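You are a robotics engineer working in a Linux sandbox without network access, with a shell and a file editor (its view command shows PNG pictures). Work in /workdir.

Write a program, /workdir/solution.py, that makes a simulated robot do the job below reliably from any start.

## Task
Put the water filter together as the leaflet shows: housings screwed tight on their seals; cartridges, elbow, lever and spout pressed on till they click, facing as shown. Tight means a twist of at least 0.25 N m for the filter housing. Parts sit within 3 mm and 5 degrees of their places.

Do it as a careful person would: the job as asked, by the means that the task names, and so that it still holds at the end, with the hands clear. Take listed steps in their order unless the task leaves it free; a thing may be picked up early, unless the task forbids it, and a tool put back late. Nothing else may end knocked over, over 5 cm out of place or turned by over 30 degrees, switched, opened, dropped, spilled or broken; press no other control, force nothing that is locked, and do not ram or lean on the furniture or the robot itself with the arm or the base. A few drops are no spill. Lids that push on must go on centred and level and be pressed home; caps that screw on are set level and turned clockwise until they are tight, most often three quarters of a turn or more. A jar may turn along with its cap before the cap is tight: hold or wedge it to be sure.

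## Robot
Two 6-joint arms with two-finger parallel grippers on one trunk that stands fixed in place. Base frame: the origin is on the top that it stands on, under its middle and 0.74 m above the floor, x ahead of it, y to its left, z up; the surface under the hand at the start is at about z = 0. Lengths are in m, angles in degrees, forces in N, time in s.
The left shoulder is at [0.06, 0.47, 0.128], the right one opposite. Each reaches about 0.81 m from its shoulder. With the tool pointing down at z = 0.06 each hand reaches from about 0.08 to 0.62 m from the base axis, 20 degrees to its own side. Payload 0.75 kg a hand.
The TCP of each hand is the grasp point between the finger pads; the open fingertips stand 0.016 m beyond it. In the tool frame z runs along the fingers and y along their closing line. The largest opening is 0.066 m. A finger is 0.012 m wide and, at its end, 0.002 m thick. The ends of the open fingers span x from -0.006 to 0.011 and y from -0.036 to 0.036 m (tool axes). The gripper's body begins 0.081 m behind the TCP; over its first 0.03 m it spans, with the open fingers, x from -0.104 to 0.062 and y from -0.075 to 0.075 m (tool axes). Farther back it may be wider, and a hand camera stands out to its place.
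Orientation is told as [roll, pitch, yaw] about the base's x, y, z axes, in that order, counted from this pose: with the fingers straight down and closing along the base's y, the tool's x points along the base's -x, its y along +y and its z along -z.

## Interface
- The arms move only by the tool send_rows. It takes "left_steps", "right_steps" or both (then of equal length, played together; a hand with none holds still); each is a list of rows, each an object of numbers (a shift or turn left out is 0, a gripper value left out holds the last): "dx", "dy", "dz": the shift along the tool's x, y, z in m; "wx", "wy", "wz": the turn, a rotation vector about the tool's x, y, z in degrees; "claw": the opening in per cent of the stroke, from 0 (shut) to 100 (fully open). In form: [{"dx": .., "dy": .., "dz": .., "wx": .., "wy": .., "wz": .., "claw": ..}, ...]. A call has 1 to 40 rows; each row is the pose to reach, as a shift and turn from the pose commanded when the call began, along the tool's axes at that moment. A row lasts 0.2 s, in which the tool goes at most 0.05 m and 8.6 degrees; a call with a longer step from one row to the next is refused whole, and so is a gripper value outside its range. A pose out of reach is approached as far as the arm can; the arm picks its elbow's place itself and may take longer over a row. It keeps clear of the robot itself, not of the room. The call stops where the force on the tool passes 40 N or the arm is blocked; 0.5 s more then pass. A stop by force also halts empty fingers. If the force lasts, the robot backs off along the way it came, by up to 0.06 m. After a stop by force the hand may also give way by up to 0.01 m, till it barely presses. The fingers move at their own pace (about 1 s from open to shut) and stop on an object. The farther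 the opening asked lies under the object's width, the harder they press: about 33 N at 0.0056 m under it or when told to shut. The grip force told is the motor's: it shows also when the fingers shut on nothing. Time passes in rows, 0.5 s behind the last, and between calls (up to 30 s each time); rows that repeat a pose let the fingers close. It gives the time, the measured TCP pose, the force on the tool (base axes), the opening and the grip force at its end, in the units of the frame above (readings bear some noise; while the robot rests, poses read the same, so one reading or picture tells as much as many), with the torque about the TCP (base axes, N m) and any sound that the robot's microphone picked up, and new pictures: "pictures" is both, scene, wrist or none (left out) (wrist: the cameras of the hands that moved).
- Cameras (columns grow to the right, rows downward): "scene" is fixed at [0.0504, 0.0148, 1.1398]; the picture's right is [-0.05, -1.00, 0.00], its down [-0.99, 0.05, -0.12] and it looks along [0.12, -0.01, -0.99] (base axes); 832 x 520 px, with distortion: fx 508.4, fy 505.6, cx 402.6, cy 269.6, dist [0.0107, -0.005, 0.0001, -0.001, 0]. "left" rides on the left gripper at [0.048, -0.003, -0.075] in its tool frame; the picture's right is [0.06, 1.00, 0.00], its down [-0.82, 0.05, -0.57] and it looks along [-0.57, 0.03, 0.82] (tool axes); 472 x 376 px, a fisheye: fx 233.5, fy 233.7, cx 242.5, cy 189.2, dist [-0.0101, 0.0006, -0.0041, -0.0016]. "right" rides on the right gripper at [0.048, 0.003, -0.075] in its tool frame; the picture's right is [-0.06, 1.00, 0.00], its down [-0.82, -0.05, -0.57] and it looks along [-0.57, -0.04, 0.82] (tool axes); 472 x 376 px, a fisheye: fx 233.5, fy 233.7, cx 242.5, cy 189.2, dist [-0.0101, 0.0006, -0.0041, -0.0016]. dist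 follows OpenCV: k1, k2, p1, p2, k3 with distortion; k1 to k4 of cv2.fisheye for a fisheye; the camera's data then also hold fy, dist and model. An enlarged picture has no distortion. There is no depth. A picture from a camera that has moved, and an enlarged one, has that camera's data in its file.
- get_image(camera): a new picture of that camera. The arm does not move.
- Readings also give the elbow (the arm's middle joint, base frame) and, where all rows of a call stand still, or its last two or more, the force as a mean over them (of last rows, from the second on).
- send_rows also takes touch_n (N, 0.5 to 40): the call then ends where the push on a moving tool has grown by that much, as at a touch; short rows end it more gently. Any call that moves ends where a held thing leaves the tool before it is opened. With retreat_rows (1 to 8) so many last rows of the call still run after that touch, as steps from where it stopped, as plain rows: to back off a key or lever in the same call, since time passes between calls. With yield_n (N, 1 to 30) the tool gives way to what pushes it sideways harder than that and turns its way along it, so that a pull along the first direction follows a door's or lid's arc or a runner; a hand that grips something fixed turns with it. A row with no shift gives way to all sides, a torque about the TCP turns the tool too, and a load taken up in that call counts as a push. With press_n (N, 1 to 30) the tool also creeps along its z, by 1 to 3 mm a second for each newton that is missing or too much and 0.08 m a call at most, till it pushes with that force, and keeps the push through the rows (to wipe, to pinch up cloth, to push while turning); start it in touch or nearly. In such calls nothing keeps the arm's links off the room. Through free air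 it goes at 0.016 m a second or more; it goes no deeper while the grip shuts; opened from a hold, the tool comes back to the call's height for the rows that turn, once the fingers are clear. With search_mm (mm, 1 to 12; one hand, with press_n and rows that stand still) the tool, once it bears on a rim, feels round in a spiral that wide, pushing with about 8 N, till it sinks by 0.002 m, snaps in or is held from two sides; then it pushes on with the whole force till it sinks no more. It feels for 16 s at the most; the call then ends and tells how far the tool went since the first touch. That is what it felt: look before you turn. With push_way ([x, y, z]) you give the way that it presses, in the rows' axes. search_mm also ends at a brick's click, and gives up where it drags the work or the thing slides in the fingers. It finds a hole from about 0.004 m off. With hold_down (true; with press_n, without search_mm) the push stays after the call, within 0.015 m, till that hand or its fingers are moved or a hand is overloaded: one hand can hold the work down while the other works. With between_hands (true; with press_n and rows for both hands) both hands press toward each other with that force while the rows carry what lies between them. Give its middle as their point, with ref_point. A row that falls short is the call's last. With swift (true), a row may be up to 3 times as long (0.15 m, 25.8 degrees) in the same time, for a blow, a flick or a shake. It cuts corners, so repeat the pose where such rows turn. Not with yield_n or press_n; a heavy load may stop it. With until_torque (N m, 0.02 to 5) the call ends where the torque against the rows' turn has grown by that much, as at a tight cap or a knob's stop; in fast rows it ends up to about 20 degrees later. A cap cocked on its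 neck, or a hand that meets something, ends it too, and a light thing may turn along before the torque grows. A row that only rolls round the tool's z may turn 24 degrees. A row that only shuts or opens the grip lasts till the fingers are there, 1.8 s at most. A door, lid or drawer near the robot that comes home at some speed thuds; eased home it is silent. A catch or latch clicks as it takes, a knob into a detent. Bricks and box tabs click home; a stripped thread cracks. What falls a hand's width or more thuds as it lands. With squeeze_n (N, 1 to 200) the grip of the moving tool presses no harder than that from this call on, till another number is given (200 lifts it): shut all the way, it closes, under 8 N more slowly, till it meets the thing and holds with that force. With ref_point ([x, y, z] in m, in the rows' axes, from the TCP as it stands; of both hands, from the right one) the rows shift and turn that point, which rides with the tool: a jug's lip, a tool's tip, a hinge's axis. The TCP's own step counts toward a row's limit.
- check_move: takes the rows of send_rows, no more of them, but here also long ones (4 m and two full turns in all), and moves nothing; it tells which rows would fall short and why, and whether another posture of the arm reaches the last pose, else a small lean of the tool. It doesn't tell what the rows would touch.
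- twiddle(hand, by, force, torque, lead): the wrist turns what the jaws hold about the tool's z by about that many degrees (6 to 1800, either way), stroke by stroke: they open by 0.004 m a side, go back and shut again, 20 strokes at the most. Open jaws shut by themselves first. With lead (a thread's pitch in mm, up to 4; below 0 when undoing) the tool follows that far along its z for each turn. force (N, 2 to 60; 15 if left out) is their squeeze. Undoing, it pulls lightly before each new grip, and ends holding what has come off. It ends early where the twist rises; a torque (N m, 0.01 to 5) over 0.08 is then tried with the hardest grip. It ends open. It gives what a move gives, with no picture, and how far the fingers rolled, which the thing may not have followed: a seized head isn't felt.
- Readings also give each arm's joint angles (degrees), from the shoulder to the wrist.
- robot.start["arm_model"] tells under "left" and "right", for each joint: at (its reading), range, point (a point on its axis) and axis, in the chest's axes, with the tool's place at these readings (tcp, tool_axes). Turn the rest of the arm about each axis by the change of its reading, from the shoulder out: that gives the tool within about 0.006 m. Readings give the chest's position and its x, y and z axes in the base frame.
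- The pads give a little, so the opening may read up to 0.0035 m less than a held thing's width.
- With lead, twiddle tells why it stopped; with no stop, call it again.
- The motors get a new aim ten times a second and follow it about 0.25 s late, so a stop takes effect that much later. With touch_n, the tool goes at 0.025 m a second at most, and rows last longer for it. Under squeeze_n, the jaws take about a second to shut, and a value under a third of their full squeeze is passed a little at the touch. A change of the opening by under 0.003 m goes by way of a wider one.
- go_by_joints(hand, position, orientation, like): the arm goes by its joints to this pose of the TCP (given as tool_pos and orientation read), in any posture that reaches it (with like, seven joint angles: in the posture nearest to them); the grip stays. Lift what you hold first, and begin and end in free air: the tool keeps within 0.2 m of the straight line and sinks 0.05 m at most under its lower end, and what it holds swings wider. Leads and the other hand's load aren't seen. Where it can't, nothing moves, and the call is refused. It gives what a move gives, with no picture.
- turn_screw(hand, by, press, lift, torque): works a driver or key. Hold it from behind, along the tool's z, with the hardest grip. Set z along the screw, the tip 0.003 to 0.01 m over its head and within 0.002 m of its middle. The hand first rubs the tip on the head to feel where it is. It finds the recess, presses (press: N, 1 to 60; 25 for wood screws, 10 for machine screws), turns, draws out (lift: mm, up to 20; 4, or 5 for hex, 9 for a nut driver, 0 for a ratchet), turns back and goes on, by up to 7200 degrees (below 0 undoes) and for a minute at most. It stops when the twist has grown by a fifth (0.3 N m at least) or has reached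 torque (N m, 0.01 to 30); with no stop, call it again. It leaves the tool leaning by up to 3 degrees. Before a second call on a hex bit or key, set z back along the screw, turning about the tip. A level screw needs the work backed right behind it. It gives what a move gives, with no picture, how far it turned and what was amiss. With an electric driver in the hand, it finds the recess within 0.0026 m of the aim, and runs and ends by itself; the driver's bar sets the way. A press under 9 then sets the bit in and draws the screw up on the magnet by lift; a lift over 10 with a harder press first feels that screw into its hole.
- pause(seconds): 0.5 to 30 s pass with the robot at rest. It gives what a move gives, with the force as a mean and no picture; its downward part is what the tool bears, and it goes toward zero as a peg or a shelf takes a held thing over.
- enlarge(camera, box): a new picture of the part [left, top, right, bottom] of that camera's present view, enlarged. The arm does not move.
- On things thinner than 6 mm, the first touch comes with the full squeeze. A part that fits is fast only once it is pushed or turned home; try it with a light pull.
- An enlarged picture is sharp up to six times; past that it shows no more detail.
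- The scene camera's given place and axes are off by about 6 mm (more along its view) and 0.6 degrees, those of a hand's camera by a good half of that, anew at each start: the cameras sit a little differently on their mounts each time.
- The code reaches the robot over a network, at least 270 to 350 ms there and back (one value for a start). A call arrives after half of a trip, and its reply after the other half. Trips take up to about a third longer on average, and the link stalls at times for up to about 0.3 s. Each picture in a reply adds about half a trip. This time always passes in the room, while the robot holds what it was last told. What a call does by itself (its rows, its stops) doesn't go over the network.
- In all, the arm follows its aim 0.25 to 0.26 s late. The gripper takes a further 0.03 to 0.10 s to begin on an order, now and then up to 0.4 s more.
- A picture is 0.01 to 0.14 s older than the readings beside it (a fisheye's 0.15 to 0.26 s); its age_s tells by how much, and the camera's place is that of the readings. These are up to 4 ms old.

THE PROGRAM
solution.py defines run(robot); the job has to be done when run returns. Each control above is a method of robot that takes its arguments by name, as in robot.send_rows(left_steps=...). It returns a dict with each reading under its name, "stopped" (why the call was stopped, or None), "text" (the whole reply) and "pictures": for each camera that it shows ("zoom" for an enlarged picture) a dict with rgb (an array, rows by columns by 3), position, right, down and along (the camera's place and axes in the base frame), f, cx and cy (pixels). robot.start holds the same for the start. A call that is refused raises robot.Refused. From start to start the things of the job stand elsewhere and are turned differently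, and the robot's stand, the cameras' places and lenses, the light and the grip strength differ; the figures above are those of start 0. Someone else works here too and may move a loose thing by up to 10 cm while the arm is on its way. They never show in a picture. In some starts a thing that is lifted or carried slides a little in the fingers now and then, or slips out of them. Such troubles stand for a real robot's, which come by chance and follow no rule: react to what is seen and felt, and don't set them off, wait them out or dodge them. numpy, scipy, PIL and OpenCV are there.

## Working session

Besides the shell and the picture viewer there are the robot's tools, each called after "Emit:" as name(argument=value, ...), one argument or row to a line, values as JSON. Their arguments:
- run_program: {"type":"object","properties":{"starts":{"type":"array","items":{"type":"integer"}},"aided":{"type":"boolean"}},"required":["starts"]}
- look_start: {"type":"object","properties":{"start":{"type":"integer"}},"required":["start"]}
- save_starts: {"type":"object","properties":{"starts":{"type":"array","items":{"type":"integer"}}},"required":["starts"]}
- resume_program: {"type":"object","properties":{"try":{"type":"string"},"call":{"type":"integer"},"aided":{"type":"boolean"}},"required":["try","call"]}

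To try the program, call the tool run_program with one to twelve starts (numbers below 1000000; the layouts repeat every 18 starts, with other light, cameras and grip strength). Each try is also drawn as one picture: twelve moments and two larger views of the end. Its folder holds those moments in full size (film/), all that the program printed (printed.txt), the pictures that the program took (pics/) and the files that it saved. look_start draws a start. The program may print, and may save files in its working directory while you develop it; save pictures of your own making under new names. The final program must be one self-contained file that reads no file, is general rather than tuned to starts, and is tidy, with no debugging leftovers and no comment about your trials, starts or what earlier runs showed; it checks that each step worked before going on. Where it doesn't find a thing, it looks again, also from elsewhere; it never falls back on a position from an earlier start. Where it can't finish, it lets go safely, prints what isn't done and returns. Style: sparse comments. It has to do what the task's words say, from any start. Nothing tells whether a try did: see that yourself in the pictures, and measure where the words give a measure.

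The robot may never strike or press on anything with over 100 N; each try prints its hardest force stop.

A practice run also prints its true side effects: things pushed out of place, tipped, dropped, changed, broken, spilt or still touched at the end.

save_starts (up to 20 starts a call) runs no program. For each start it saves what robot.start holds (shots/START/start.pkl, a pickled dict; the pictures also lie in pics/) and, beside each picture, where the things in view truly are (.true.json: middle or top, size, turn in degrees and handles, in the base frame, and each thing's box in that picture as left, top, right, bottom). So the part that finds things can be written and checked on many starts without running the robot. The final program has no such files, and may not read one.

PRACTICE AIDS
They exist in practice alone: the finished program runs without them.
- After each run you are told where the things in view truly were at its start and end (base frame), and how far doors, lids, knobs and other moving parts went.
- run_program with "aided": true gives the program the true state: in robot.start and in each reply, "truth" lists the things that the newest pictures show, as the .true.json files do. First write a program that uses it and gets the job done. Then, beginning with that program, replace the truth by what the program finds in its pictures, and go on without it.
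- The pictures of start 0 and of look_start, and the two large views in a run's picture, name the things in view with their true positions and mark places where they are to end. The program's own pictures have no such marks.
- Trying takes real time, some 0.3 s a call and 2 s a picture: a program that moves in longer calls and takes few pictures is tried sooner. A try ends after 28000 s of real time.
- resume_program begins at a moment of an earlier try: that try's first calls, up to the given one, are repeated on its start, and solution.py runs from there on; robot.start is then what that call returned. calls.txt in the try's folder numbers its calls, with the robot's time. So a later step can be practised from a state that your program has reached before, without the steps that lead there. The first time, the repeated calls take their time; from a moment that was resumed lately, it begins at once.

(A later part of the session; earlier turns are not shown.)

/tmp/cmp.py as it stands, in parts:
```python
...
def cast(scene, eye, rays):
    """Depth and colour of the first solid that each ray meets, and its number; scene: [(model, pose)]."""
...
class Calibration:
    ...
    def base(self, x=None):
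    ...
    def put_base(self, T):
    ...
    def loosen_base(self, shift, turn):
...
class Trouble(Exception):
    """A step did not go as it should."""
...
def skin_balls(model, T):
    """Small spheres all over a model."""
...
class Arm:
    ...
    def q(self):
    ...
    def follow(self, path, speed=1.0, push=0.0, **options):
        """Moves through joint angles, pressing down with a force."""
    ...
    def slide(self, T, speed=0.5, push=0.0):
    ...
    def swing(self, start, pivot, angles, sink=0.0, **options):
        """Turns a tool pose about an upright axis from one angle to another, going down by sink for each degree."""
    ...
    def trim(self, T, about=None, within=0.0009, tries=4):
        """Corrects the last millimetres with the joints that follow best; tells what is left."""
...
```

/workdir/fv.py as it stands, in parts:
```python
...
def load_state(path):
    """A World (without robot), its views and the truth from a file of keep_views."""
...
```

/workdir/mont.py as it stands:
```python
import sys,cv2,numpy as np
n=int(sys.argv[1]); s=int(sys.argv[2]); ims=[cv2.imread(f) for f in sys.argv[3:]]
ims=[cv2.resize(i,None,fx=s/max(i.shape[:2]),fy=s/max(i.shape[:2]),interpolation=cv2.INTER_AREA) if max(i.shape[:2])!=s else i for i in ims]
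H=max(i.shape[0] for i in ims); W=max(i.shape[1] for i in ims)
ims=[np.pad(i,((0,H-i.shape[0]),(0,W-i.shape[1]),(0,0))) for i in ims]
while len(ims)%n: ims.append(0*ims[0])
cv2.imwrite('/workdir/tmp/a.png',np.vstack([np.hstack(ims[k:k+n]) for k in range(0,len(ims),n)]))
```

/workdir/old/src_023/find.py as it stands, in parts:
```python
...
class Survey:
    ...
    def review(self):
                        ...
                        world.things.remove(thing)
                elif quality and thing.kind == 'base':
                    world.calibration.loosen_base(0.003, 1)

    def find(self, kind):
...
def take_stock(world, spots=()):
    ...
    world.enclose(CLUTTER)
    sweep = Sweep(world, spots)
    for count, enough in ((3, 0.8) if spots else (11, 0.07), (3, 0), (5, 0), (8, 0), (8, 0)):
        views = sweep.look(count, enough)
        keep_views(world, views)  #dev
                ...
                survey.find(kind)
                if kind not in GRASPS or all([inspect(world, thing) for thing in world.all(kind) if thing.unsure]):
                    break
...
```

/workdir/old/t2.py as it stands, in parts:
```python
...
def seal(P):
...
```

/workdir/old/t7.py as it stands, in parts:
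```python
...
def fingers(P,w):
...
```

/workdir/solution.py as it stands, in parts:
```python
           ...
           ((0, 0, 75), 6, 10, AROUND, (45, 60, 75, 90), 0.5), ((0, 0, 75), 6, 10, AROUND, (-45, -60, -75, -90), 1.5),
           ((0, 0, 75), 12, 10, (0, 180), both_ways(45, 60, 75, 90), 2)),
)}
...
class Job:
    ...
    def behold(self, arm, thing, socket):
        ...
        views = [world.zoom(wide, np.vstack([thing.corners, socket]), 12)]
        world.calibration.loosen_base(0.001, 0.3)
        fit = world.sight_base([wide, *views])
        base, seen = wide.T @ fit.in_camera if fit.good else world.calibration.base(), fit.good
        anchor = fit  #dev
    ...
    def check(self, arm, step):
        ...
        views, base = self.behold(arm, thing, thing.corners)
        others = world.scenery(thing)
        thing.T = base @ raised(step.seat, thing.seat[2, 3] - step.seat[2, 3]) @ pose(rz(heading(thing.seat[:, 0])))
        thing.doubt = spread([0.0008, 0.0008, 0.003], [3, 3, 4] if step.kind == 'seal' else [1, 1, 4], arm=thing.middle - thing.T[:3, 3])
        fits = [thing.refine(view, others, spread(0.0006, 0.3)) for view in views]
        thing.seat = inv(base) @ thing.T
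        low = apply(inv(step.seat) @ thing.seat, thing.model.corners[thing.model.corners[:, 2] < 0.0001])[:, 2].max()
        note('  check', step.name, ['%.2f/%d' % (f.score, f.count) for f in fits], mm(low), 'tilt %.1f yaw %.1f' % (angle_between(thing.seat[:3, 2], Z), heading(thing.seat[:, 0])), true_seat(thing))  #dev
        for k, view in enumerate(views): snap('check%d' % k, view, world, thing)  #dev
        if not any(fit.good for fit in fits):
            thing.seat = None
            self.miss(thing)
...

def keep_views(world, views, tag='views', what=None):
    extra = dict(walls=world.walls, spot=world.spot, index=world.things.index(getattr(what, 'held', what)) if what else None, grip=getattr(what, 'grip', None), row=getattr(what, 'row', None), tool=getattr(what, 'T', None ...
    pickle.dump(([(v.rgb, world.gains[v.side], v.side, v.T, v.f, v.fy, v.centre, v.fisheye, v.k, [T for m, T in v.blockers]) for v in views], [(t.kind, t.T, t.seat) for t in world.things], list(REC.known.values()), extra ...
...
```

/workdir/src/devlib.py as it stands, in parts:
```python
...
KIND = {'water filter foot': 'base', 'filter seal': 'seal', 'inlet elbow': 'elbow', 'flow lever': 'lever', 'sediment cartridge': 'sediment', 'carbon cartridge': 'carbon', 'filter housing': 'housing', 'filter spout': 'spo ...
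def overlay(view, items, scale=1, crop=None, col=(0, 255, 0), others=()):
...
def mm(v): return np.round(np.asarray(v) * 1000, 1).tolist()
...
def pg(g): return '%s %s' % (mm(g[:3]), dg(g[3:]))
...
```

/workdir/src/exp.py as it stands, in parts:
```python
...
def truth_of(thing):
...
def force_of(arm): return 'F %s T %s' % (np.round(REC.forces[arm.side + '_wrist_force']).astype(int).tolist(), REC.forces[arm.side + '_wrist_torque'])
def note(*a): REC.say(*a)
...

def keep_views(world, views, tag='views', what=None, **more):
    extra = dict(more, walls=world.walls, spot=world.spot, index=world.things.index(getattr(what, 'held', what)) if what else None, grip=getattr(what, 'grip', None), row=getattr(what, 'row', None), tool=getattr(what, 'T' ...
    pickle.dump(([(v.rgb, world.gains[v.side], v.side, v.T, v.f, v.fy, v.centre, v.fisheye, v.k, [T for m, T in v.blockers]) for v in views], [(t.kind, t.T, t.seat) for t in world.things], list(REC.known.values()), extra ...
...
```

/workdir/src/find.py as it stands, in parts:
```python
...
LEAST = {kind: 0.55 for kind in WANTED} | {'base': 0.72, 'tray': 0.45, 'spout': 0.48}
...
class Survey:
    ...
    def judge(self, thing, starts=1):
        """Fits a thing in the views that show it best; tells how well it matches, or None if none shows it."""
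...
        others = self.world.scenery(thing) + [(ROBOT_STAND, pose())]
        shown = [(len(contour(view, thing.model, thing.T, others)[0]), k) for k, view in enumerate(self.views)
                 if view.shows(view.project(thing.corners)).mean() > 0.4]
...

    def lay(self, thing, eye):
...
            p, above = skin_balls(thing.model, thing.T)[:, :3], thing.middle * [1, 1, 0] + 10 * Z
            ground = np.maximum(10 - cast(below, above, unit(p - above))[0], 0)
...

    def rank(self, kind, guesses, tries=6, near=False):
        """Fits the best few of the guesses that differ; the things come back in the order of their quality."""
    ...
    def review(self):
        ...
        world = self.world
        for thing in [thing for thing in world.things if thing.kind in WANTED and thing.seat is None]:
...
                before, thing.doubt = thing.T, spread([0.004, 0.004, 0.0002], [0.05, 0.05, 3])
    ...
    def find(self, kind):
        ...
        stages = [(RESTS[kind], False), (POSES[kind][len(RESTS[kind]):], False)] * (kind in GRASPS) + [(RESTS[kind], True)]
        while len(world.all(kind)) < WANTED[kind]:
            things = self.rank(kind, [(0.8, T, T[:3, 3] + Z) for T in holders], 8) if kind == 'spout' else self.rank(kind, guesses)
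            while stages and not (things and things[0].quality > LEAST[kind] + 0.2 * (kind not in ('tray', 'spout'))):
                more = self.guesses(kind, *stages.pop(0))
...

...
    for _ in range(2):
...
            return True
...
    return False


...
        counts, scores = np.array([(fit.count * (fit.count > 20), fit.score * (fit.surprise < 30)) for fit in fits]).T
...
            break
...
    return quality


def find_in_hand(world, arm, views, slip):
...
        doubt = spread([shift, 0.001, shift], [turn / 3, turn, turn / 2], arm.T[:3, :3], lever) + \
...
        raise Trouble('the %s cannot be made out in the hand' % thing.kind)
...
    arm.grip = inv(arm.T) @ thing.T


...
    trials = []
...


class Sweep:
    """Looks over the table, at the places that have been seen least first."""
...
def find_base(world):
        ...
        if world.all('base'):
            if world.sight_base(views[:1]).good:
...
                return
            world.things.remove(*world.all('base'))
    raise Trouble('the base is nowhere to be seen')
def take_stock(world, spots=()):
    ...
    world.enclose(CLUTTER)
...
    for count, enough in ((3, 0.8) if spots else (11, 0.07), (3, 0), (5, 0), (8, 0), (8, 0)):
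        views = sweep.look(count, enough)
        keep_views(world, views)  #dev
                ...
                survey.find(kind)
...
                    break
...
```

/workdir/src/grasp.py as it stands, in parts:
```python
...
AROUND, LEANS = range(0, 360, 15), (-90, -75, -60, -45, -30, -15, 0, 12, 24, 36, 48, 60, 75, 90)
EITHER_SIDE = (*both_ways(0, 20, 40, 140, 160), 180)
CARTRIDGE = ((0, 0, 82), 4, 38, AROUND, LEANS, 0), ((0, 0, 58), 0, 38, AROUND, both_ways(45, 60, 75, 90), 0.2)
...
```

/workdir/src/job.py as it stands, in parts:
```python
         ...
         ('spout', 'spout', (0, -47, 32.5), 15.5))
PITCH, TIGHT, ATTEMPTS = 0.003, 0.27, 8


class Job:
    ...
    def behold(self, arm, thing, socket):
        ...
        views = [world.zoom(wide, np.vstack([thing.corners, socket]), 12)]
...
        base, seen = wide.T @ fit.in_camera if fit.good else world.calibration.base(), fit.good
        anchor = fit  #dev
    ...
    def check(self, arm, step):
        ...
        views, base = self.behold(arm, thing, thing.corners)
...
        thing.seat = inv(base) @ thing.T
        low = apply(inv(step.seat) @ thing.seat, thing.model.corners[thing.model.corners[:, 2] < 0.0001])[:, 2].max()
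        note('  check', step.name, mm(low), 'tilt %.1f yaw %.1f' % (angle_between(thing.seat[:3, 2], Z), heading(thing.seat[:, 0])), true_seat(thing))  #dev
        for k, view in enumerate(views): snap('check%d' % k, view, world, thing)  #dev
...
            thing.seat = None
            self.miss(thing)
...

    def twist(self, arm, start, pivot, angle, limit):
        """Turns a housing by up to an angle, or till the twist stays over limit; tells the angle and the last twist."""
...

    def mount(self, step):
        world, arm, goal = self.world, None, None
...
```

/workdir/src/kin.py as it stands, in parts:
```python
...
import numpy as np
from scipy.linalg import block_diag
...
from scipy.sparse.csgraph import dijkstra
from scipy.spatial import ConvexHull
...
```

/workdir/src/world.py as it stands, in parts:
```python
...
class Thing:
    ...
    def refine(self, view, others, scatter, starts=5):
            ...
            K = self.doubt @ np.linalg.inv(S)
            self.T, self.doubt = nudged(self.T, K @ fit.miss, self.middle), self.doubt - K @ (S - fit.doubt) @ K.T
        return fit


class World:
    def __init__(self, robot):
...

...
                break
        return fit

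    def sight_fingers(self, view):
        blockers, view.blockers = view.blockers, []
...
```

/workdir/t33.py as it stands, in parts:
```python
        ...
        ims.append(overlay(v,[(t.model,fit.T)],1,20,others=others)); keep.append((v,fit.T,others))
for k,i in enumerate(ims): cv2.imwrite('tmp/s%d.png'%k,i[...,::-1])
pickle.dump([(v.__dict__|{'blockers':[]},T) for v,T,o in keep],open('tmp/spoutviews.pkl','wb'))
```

View /workdir/tmp/a.png

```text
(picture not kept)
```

```bash
cd /workdir && cp -r src old/src_023 && head -20 src/kin.py && cat sub.py && python - <<'E'
from sub import sub
sub('kin', "from scipy.linalg import block_diag\n", "from scipy.linalg import block_diag\nfrom scipy.optimize import linprog\n")
s=open('src/find.py').read()
a=s.index('def find_in_hand'); b=s.index('class Sweep')
s=s[:a]+'''def best_match(world, thing, trials):
    """Fits a thing from one trial (views, pose, doubt, boldness) after another till it matches well; tells how well."""
    others, found = world.scenery(thing), []
    for views, thing.T, thing.doubt, bold in trials:
        fits = [thing.refine(view, others, spread(0.0005, 0.3), 3 + 2 * bold) for view in views]
        counts, scores = np.array([(fit.count * (fit.count > 20), fit.score * (fit.surprise < 30)) for fit in fits]).T
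        found.append((counts @ (scores - 0.4) - 4 * bold, counts @ scores / max(counts.sum(), 1), thing.T))
        _, quality, thing.T = max(found, key=lambda entry: entry[0])
        if quality > 0.82:
            break
    note('  match', len(found), '%.2f' % quality, ['%.0f' % f[0] for f in found], ['%.2f/%d' % (f.score, f.count) for f in fits])  #dev
    return quality


def find_in_hand(world, arm, views, slip):
    """Finds the held part in some views, allowing for more and more of a slide in the fingers."""
    thing, trials, expected = arm.held, [], arm.T @ arm.grip
    lever = expected[:3, :3] @ (thing.model.middle - arm.pinch)
    for order, bold, sunk in ((1, 1, 0), (-1, 1, 0), (1, 2, 8), (-1, 2, 8), (1, 3, 18), (-1, 3, -10), (-1, 3, 18)):
        shift, turn = bold * slip, bold * 1200 * slip
        doubt = spread([shift, 0.001, shift], [turn / 3, turn, turn / 2], arm.T[:3, :3], lever) + \\
            spread(0, [0, 0, 6 * (bold - 1)], expected[:3, :3], lever)
        trials.append((views[::order], raised(expected, -sunk / 1000), doubt, bold))
    if best_match(world, thing, trials) < LEAST[thing.kind]:
        raise Trouble('the %s cannot be made out in the hand' % thing.kind)
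    note('  measure', pg(gap(thing.T, expected, expected[:3, 3])), truth_of(thing))  #dev
    arm.grip = inv(arm.T) @ thing.T


def find_seated(world, thing, views, expected):
    """Finds a part on the base in some views, allowing for more and more of a turn; tells whether it is there."""
    trials = []
    for turn in (0,) if thing.kind in ROUND else (0, -10, 10, -20, 20, -35, 35):
        T = expected @ pose(rz(turn))
        doubt = spread([0.0008, 0.0008, 0.003], [3, 3, 4] if thing.kind == 'seal' else [1, 1, 4], arm=T[:3, :3] @ thing.model.middle)
        trials += [(views[::order], T, doubt, 1 + (turn != 0)) for order in (1, -1)[:len(views)]]
    return best_match(world, thing, trials) > LEAST[thing.kind] - 0.05


'''+s[b:]
open('src/find.py','w').write(s)

sub('job', '''        others = world.scenery(thing)
        thing.T = base @ raised(step.seat, thing.seat[2, 3] - step.seat[2, 3]) @ pose(rz(heading(thing.seat[:, 0])))
        thing.doubt = spread([0.0008, 0.0008, 0.003], [3, 3, 4] if step.kind == 'seal' else [1, 1, 4], arm=thing.middle - thing.T[:3, 3])
        fits = [thing.refine(view, others, spread(0.0006, 0.3)) for view in views]
        thing.seat = inv(base) @ thing.T
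''', '''        expected = base @ pose(rz(heading(thing.seat[:, 0])), [*step.seat[:2, 3], thing.seat[2, 3]])
        keep_views(world, views, 'check', thing, expected=expected, base=base)  #dev
        there = find_seated(world, thing, views, expected)
        thing.seat = inv(base) @ thing.T
''')
sub('job', "step.name, ['%.2f/%d' % (f.score, f.count) for f in fits], mm(low)", "step.name, mm(low)")
sub('job', "        if not any(fit.good for fit in fits):\n            thing.seat = None", "        if not there:\n            thing.seat = None")
sub('exp', "what=None):", "what=None, **more):")
sub('exp', "extra = dict(walls", "extra = dict(more, walls")

# following the base
sub('world', '''    def sight_fingers(self''', '''    def follow_base(self, views):
        """Sights the base, allowing for more and more of a shift as long as it is in view but does not match."""
        for shift, turn in ((0.001, 0.3), (0.005, 2), (0.012, 5)):
            self.calibration.loosen_base(shift, turn)
            fit = self.sight_base(views)
            if fit.good or fit.count < 80:
                break
        return fit

    def sight_fingers(self''')
sub('job', '''        world.calibration.loosen_base(0.001, 0.3)
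        fit = world.sight_base([wide, *views])
''', '''        fit = world.follow_base([wide, *views])
''')
sub('find', '''        others = self.world.scenery(thing) + [(ROBOT_STAND, pose())]
        shown''', '''        if thing.kind == 'base':
            self.world.calibration.put_base(thing.T)
        others = self.world.scenery(thing) + [(ROBOT_STAND, pose())]
        shown''')
sub('find', '''        for thing in [thing for thing in world.things if thing.kind in WANTED and thing.seat is None]:
            if all(arm.held is not thing for arm in world.arms.values()):''', '''        for thing in [thing for thing in world.things if thing.kind in WANTED and thing.seat is None]:
            if thing.kind != 'base' and all(arm.held is not thing for arm in world.arms.values()):''')
sub('find', '''                elif quality and thing.kind == 'base':
                    world.calibration.loosen_base(0.003, 1)
''', '')
sub('find', '''def best_match(''', '''def inspect_base(world, base):
    """Makes sure of the base's place by near looks; forgets the base if it is not there."""
    for _ in range(2):
        views = photograph(world, apply(world.calibration.base(), BASE_MARKS), (0.26, 0.4), (0, 40))
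        fit = views and world.follow_base(views[:1])
        note('  inspect base', fit and (fit.good, round(fit.score, 2), round(fit.count), pg(fit.miss)))  #dev
        if fit and fit.good:
            base.unsure = False
            return True
    world.things.remove(base)
    return False


def best_match(''')
sub('find', '''    sweep = Sweep(world, spots)
    for count, enough in ((3, 0.8) if spots else (11, 0.07), (3, 0), (5, 0), (8, 0), (8, 0)):
''', '''    sweep, checks = Sweep(world, spots), {kind: inspect for kind in GRASPS} | {'base': inspect_base}
    if spots and not all([inspect_base(world, base) for base in world.all('base')]):
        sweep = Sweep(world, [world.calibration.base()[:3, 3]])
    for count, enough in ((3, 0.8) if spots else (11, 0.07), (3, 0), (5, 0), (8, 0), (8, 0)):
''')
sub('find', '''                if kind not in GRASPS or all([inspect(world, thing) for thing in world.all(kind) if thing.unsure]):''',
 '''                if kind not in checks or all([checks[kind](world, thing) for thing in world.all(kind) if thing.unsure]):''')
sub('find', '''            if world.sight_base(views[:1]).good:
                return
''', '''            if world.sight_base(views[:1]).good:
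                world.all('base')[0].unsure = False
                return
''')

# propped parts
s=open('src/find.py').read()
a=s.index('    def lay(self'); b=s.index('    def rank(self')
s=s[:a]+'''    def lay(self, thing, eye):
        """Slides a part along the line of sight till it rests on the table, a tray or the base; tells if it is propped up."""
        below, propped = [(t.model, t.T) for t in self.world.things if t.kind in ('tray', 'rails', 'base')], False
        for tip in (0, 0.25, 0.25, 0.1, 0):
            p, above = skin_balls(thing.model, thing.T)[:, :3], thing.middle * [1, 1, 0] + 10 * Z
            ground = np.maximum(10 - cast(below, above, unit(p - above))[0], 0)
            if not propped:
                propped = np.ptp(ground[p[:, 2] < p[:, 2].min() + 0.01]) > 0.002 and thing.kind != 'seal' and thing.T[2, 2] < 0.9
            lift, tip = np.c_[np.ones(len(p)), np.cross(p - p.mean(0), Z)[:, :2]], tip * propped
            rise, *turn = linprog([1, 0, 0], -lift, p[:, 2] - ground, bounds=[(None, None), (-tip, tip), (-tip, tip)]).x
            thing.T = nudged(thing.T, np.r_[(eye - thing.middle) / (eye - thing.middle)[2] * rise, turn, 0], p.mean(0))
        return propped

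'''+s[b:]
open('src/find.py','w').write(s)
sub('grasp', "((0, 0, 75), 12, 10, (0, 180), both_ways(45, 60, 75, 90), 2)", "((0, 0, 75), 12, 10, (*both_ways(0, 20, 40, 140, 160), 180), both_ways(45, 60, 75, 90), 2)".replace("(*both_ways(0, 20, 40, 140, 160), 180)","EITHER_SIDE"))
E
sed -n '/def nudged/,/^$/p;/def spread/,/^$/p' src/kin.py
```

```text
"""Puts the water filter together: seals, elbow, lever, cartridges, housings and spout."""
import re
from functools import lru_cache

import cv2
import numpy as np
from scipy.linalg import block_diag
from scipy.sparse.csgraph import dijkstra
from scipy.spatial import ConvexHull
from scipy.spatial.transform import Rotation

X, Y, Z = np.eye(3)


# ---- Geometry

def unit(v):
    return v / (np.linalg.norm(v, axis=-1, keepdims=True) + 1e-12)


def sub(f,a,b,n=1):
    f=f if '/' in f else f'/workdir/src/{f}.py'
    s=open(f).read(); assert s.count(a)>=1,(f,a); assert n is None or s.count(a)==n,(f,a,s.count(a)); open(f,'w').write(s.replace(a,b))
def nudged(T, x, about):
    R = rot(x[3:])
    return pose(R @ T[:3, :3], about + x[:3] + R @ (T[:3, 3] - about))

def spread(shift, turn, R=np.eye(3), arm=np.zeros(3)):
    """Covariance of a pose from its deviations (m, degrees) along the axes R, at the end of an arm from the pivot."""
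    A = np.kron(np.eye(2), R) * np.r_[np.broadcast_to(shift, 3), np.radians(np.broadcast_to(turn, 3))]
    A[:3] += np.cross(A[3:].T, arm).T
    return A @ A.T
```

```bash
cd /workdir && python - <<'E'
s=open('src/find.py').read()
a=s.index('    def lay(self'); b=s.index('    def rank(self')
s=s[:a]+'''    def lay(self, thing, eye):
        """Slides a part along the line of sight till it rests on the table, a tray or the base; tells if it is propped up."""
        below = [(t.model, t.T) for t in self.world.things if t.kind in ('tray', 'rails', 'base')]
        propped, squat = False, np.ptp(thing.corners[:, 2]) < 0.07
        for most in (0, 0.25, 0.25, 0.1):
            p, above = skin_balls(thing.model, thing.T)[:, :3], thing.middle * [1, 1, 0] + 10 * Z
            ground = np.maximum(10 - cast(below, above, unit(p - above))[0], 0)
            propped |= np.ptp(ground[p[:, 2] < p[:, 2].min() + 0.01]) > 0.002 and thing.kind != 'seal'
            lift, most = np.c_[np.ones(len(p)), np.cross(p - p.mean(0), Z)[:, :2]], most * propped * squat
            rise, *tip = linprog([1, 0, 0], -lift, p[:, 2] - ground, bounds=[(None, None), (-most, most), (-most, most)]).x
            thing.T = nudged(thing.T, np.r_[(eye - thing.middle) / (eye - thing.middle)[2] * rise, tip, 0], p.mean(0))
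        return propped

'''+s[b:]
open('src/find.py','w').write(s)
E
cat > t34.py <<'E'
import fv, dev, sys
from fv import *
ims=[]
for f in sys.argv[1:]:
    w, views, e = load_state(f)
    if 'near' in f:
        thing = w.things.pop(e['index']); middle = thing.middle
        s = Survey(w, views, spread(0.002, 0.5), (middle[:2] - 0.03, middle[:2] + 0.03)); t0=time.process_time()
        found = s.rank(thing.kind, [(1, thing.T, middle + Z)], near=True) + s.rank(thing.kind, s.guesses(thing.kind, POSES[thing.kind], False), near=True)
        best = max(found, key=lambda t: t.quality); print(f, round(best.quality,2), truth_of(best), best.T[2,:3].round(2), time.process_time()-t0)
        ims += [overlay(v, [(best.model, best.T)], 1, 40, others=w.scenery()) for v in views]
    else:
        s = Survey(w, views, spread(0.004, 0.7)); print(f)
        for kind in GRASPS: s.find(kind)
for k,i in enumerate(ims): cv2.imwrite('tmp/s%d.png'%k,i[...,::-1])
E
R=runs/023_start67; OMP_NUM_THREADS=1 python t34.py $R/near0753.pkl $R/near0762.pkl $R/views0639.pkl $R/views0688.pkl $R/views0743.pkl $R/views0774.pkl $R/views0870.pkl | cut -c1-200;  python mont.py 3 600 tmp/s[0-5].png
```

```text
  rank spout ['1.00/0.30'] (True, 'est-true [-2.8, 1.8, 6.4] yaw 78.8/74 tilt 85.5/94')
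  rank spout ['0.94/0.60', '0.80/0.59', '0.74/0.55', '0.74/0.45', '0.72/0.28'] (True, 'est-true [3.1, 3.2, -3.9] yaw 75.5/74 tilt 92.9/94')
runs/023_start67/near0753.pkl 0.6 est-true [3.1, 3.2, -3.9] yaw 75.5/74 tilt 92.9/94 [-0.74 -0.67 -0.05] 4.945347664
  rank spout ['1.00/0.37'] (True, 'est-true [-2.8, -3.5, 6.5] yaw 53.0/74 tilt 102.6/94')
  rank spout ['0.94/0.66', '0.72/0.50', '0.80/0.47', '0.73/0.34', '0.77/0.32'] (True, 'est-true [3.9, 3.6, -4.4] yaw 72.5/74 tilt 94.4/94')
runs/023_start67/near0762.pkl 0.66 est-true [3.9, 3.6, -4.4] yaw 72.5/74 tilt 94.4/94 [-0.81 -0.58 -0.08] 4.361563200999999
runs/023_start67/views0639.pkl
  rank spout ['0.80/0.65', '0.80/0.18', '0.80/0.05', '0.80/-0.04', '0.80/-0.07'] (False, 'est-true [109.5, 444.7, 76.0] yaw -101.6/74 tilt 5.7/94')
runs/023_start67/views0688.pkl
  rank spout ['0.80/0.33', '0.80/0.15', '0.80/0.00', '0.80/-0.03', '0.80/-0.04'] (False, 'est-true [-31.8, 450.3, 60.2] yaw 104.6/74 tilt 3.1/94')
  rank spout ['0.83/0.52', '0.69/0.45', '0.61/0.17', '0.60/0.16', '0.61/0.16'] (True, 'est-true [1.6, 8.2, -6.5] yaw 60.8/74 tilt 98.7/94')
runs/023_start67/views0743.pkl
  rank spout ['0.80/0.16', '0.80/0.00', '0.80/-0.02', '0.80/-0.04', '0.80/-0.05'] (False, 'est-true [114.5, -183.1, 60.5] yaw -93.4/74 tilt 2.0/94')
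  rank spout ['0.81/0.66', '0.70/0.58', '0.67/0.21', '0.64/0.16', '0.65/0.11'] (True, 'est-true [3.4, 5.3, -6.8] yaw 44.2/74 tilt 104.0/94')
runs/023_start67/views0774.pkl
  rank spout ['0.80/0.08', '0.80/0.04', '0.80/-0.01', '0.80/-0.05', '0.80/-0.09'] (False, 'est-true [103.3, 450.4, 76.4] yaw -90.0/74 tilt 2.0/94')
  rank spout ['0.83/0.44', '0.60/0.41', '0.56/0.40', '0.53/0.29', '0.54/0.25'] (True, 'est-true [5.0, 12.9, -10.4] yaw 81.6/74 tilt 89.8/94')
  rank spout ['0.47/0.32', '0.47/0.27', '0.48/0.14', '0.49/0.08', '0.48/-0.02'] (False, 'est-true [-35.9, 242.6, 89.2] yaw 172.0/74 tilt 2.9/94')
  rank spout ['0.76/0.36', '0.69/0.32', '0.69/0.31', '0.68/0.13', '0.67/0.13'] (True, 'est-true [6.0, 14.5, -11.2] yaw 90.7/74 tilt 88.5/94')
runs/023_start67/views0870.pkl
  rank spout ['0.80/0.25', '0.80/0.07', '0.80/0.01', '0.80/-0.02', '0.80/-0.09'] (False, 'est-true [53.0, -111.3, 60.5] yaw -3.3/74 tilt 2.0/94')
  rank spout ['0.87/0.56', '0.78/0.46', '0.78/0.26', '0.74/0.23', '0.68/0.20'] (True, 'est-true [4.3, 4.0, -6.0] yaw 77.0/74 tilt 91.8/94')
```

View /workdir/tmp/a.png

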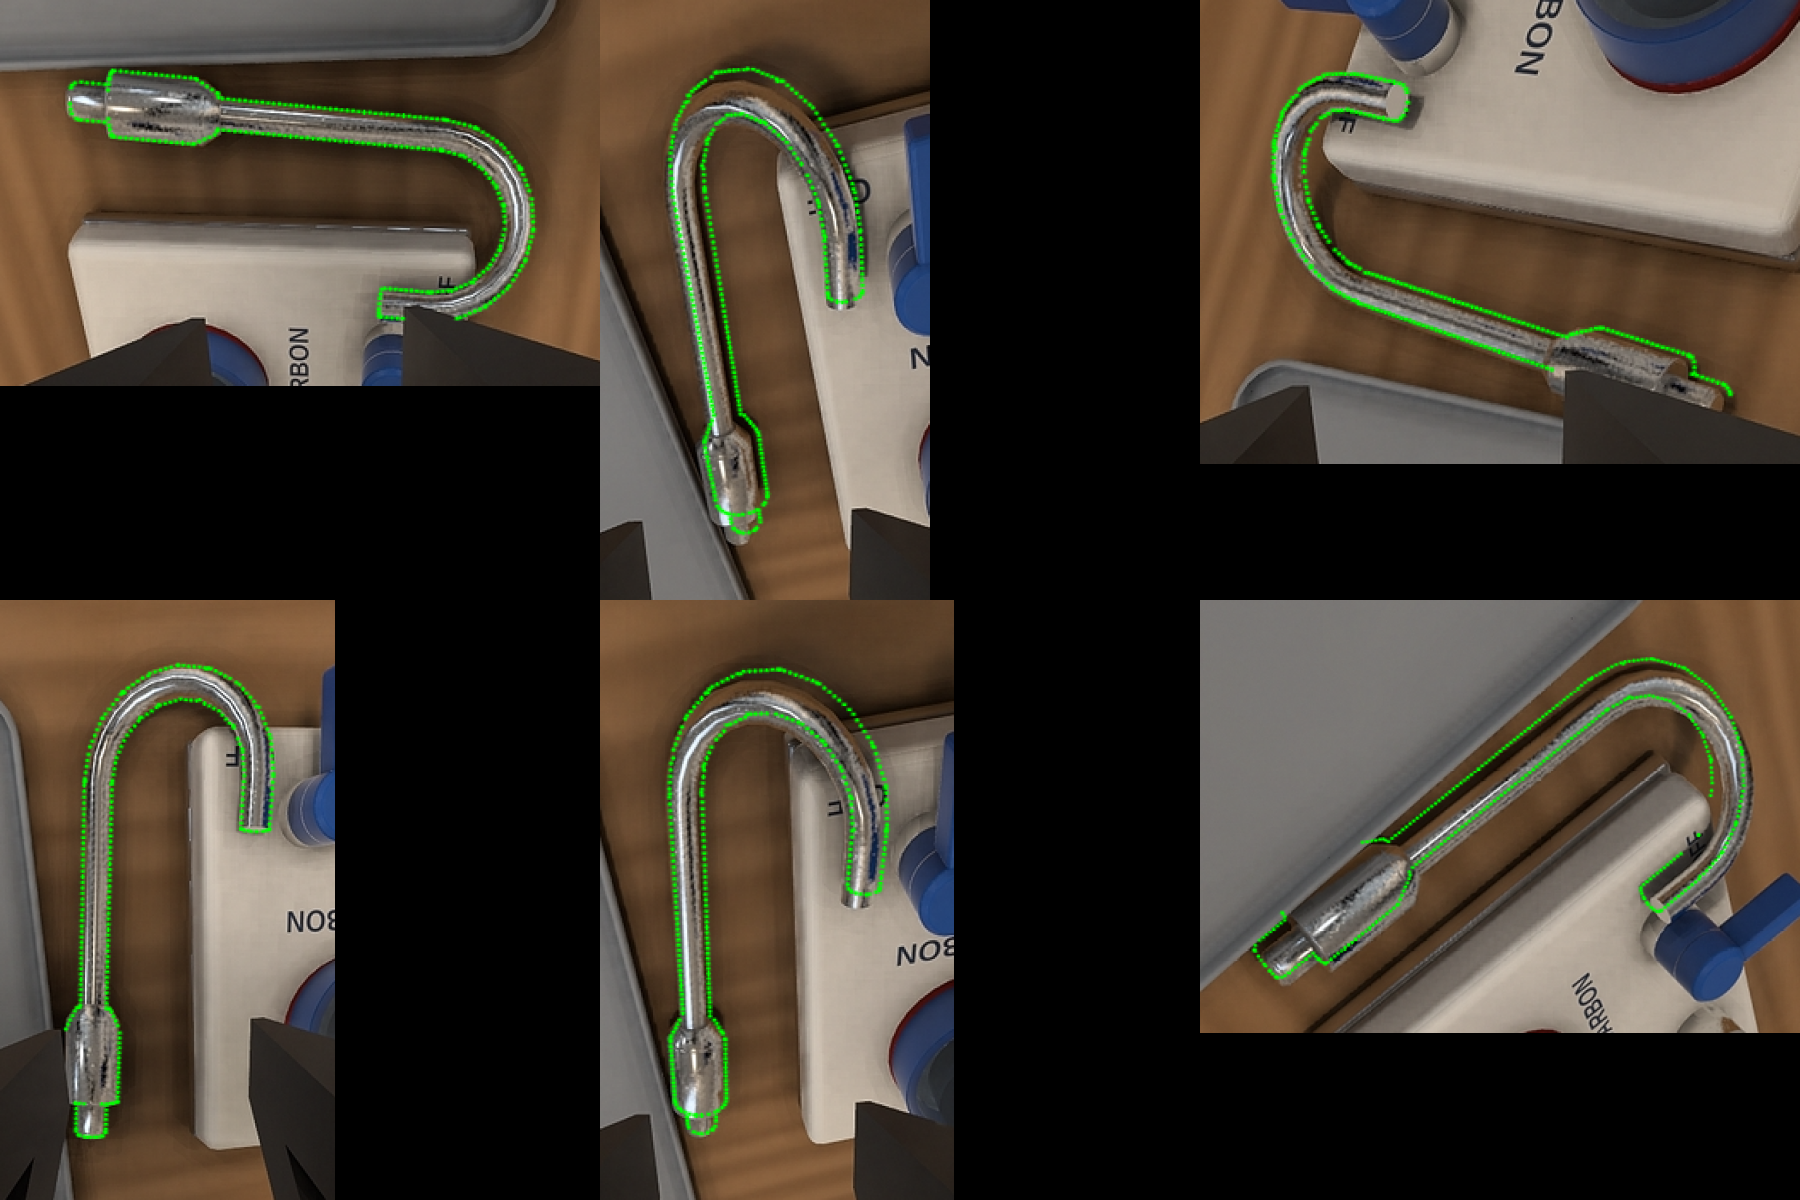

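```bash
cd /workdir && python - <<'E'
from sub import sub
sub('find', '''        while len(world.all(kind)) < WANTED[kind]:
''', '''        convincing = LEAST[kind] + (0 if kind == 'tray' or kind == 'spout' and not world.begun else 0.22)
        while len(world.all(kind)) < WANTED[kind]:
''')
sub('find', "things[0].quality > LEAST[kind] + 0.2 * (kind not in ('tray', 'spout'))):", "things[0].quality > convincing):")
sub('world', '''self.doubt - K @ (S - fit.doubt) @ K.T
        return fit
''', '''self.doubt - K @ (S - fit.doubt) @ K.T
        if self.kind == 'spout':
            self.T = raised(self.T, max(0, -self.corners[:, 2].min()))
        return fit
''')
s=open('src/job.py').read()
a=s.index('    def twist(self'); b=s.index('    def mount(self')
s=s[:a]+'''    def twist(self, arm, start, pivot, angle):
        """Turns a housing by up to an angle; tells how far, and whether the wrist has felt it tight."""
        limit = TIGHT + WRIST_DRAG[0] + WRIST_DRAG[1] * np.linalg.norm(start[:2, 2])
        done, firm, stopped = 0, 0, False
        while done > angle or stopped or firm:
            end, options = (done - 7, {'push': 7}) if firm or stopped else (angle, {'push': 3, 'until_torque': 0.35})
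            reply = arm.swing(start, pivot, (done, end), PITCH / 360, speed=0.8, **options)
            stopped, torque = reply['stopped'], reply[arm.side + '_wrist_torque'][2]
            done = (heading((arm.T @ inv(start))[:, 0]) - 20) % 360 - 340 if stopped else end
            note('  turn', round(done), bool(stopped), force_of(arm), round(limit, 2), self.world.sounds)  #dev
            if not stopped and (torque > limit + 0.3 or firm and firm + torque > 2 * limit):
                return done, True
            firm = torque if not stopped and torque > limit - 0.05 and done > angle - 15 else 0
        return done, False

    def strokes(self, thing):
        """Turns a housing clockwise by a turn or so, stroke by stroke; tells whether it has become tight."""
        stroke, turned = Stroke(self.world, thing, -300), 0
        note('STROKE', stroke.side, stroke.row, round(stroke.angle), round(stroke.cost, 1))  #dev
        arm, start = self.grasp(stroke)
        upright, pivot = thing.T, apply(thing.T, arm.pinch)
        while True:
            angle, tight = self.twist(arm, raised(start, turned * PITCH / 360), pivot, stroke.angle)
            turned += angle
            if tight or turned < -400:
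                arm.follow(arm.q[None], 0.5)
                self.release(arm)
                return arm, tight
            self.let_go(arm)
            arm.swing(raised(start, turned * PITCH / 360), pivot, (angle, 0))
            arm.trim(raised(start, turned * PITCH / 360), within=0.0012)
            thing.T = raised(upright, turned * PITCH / 360)
            self.close(arm, thing, stroke.row)

    def screw_on(self, step, arm, goal):
        """Turns a housing till it feels tight and is seen to sit on its seal."""
        if arm:
            arm.slide(raised(goal, 0.006) @ inv(arm.grip), 0.12, 2)
            note('  down', pg(self.off(arm, goal)), force_of(arm), self.world.sounds)  #dev
            self.release(arm)
            self.check(arm, step)
        for rounds in range(5):
            self.world.scenery()
            arm, tight = self.strokes(step.thing)
            height, _ = self.check(arm, step)
            if tight and height < 0.002:
                return
            if height > 0.008 and rounds:
                self.redo(step, 'has not caught the thread')
        raise Trouble('the housing is not tight on its seal')

'''+s[b:]
s=s.replace("PITCH, TIGHT, ATTEMPTS = 0.003, 0.27, 8\n", "PITCH, TIGHT, ATTEMPTS = 0.003, 0.27, 8\nWRIST_DRAG = 0.12, 0.35  # N m that the joints' friction adds to a twist: upright, and more with the sine of the lean\n")
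open('src/job.py','w').write(s)
E
cat > t35.py <<'E'
# yaw search on the spout: views from the hand files, with the expected yaw put off
import fv, dev, sys
from fv import *
from multiprocessing import Pool
def one(f):
    w, views, e = load_state(f); dev.note = lambda *a: None
    arm = [a for a in w.arms.values() if a.held][0]; th = arm.held
    if th.kind != 'spout': return None
    find_in_hand(w, arm, views, 0.003); T0 = th.T; arm.held = None
    ts = [t for t in e['seen'] if KIND[t['name']] == th.kind]; b = [t for t in e['seen'] if KIND[t['name']] == 'base']
    if not ts or not b: return None
    base, = w.all('base'); out = []
    for vs in (views, views[1:]):
      for off in (0, 7, -17):
        ok = find_seated(w, th, vs, T0 @ pose(rz(off)))
        out.append('%5.1f%s' % ((heading(th.T[:, 0]) - heading(base.T[:, 0]) - ts[0]['yaw'] + b[0]['yaw'] + 180) % 360 - 180, ' ' if ok else 'x'))
    return f[5:], ' '.join(out)
if __name__ == '__main__':
    fs = sum((sorted(glob.glob(d + '/hand*.pkl'))[-1:] for d in sorted(glob.glob('runs/02[23]*'))), [])
    for r in Pool(2).map(one, fs):
        if r: print(*r)
E
R=runs/023_start67; OMP_NUM_THREADS=1 python t34.py $R/views0639.pkl | cut -c1-200; time OMP_NUM_THREADS=1 python t35.py
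```

```text
runs/023_start67/views0639.pkl
  rank spout ['0.80/0.65', '0.80/0.18', '0.80/0.05', '0.80/-0.04', '0.80/-0.07'] (False, 'est-true [109.5, 444.7, 76.0] yaw -101.6/74 tilt 5.7/94')
  rank spout ['0.75/0.44', '0.63/0.35', '0.53/0.31', '0.53/0.20', '0.54/0.13'] (True, 'est-true [2.6, 6.1, -1.9] yaw 53.0/74 tilt 99.0/94')
  rank spout ['0.43/0.23', '0.42/0.21', '0.44/0.16', '0.41/0.05', '0.42/-0.16'] (False, 'est-true [-144.3, 608.3, 56.7] yaw 44.8/74 tilt 5.2/94')
  rank spout ['0.77/0.25', '0.78/0.24', '0.74/0.02', '0.78/-0.01', '0.74/-0.02'] (False, 'est-true [-106.2, -496.7, -12.9] yaw -103.8/74 tilt 90.8/94')
022_start38/hand0620.pkl  -0.1    0.0    0.1   -0.2    0.0    0.0 
022_start40/hand0628.pkl  -0.4   -0.4   -0.7   -0.5    0.7   -0.5 
022_start41/hand0576.pkl   0.3    0.4    0.5    0.6    0.8    0.7 
022_start42/hand0824.pkl   0.2    0.3   -0.1    0.0    0.1    0.1 
022_start43/hand0571.pkl  -0.7   -2.6    0.4   -1.1   -3.3   -1.5 
022_start44/hand0683.pkl   0.2    0.3    0.2    0.3    0.2    0.2 
022_start45/hand0642.pkl  -0.1    0.3   -0.3   -0.2    0.3    0.0 
022_start46/hand0604.pkl  -0.7   -0.6   -0.6   -0.8   -0.7   -0.8 
022_start48/hand0598.pkl   0.8    1.0    0.2    0.7    0.6    0.7 
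022_start53/hand0707.pkl  -1.0   -1.2   -1.2   -0.6   -0.5   -0.5 
023_start17/hand0643.pkl  -0.7   -0.4   -0.7   -0.4   -0.4   -0.5 
023_start54/hand0742.pkl   0.5    0.7    0.7    0.5    0.8    0.7 
023_start55/hand0686.pkl   0.8    0.8    0.8    0.9    0.9    0.9 
023_start57/hand0652.pkl  -0.6   -0.6   -0.6    0.4   -0.6   -0.5 
023_start63/hand0629.pkl   0.1    0.2   -0.2   -0.0    0.1   -0.1 
023_start65/hand0730.pkl   0.1    3.9    2.4    1.0    4.9    3.3 
023_start68/hand0622.pkl   1.9    1.6    1.6    6.1    4.5    5.8 
023_start69/hand0625.pkl  -0.0   -0.1   -0.1   -0.2   -0.1   -0.4 
023_start70/hand0719.pkl   0.3    0.0    0.3   -0.3   -0.4   -0.5 
023_start71/hand0635.pkl  -0.2   -0.1   -0.0   -0.1   -0.1    0.0 
023_start9/hand0638.pkl   0.8    0.9    0.7    0.4    0.6    0.5 
real	5m56.738s
user	10m19.585s
sys	0m35.747s
```

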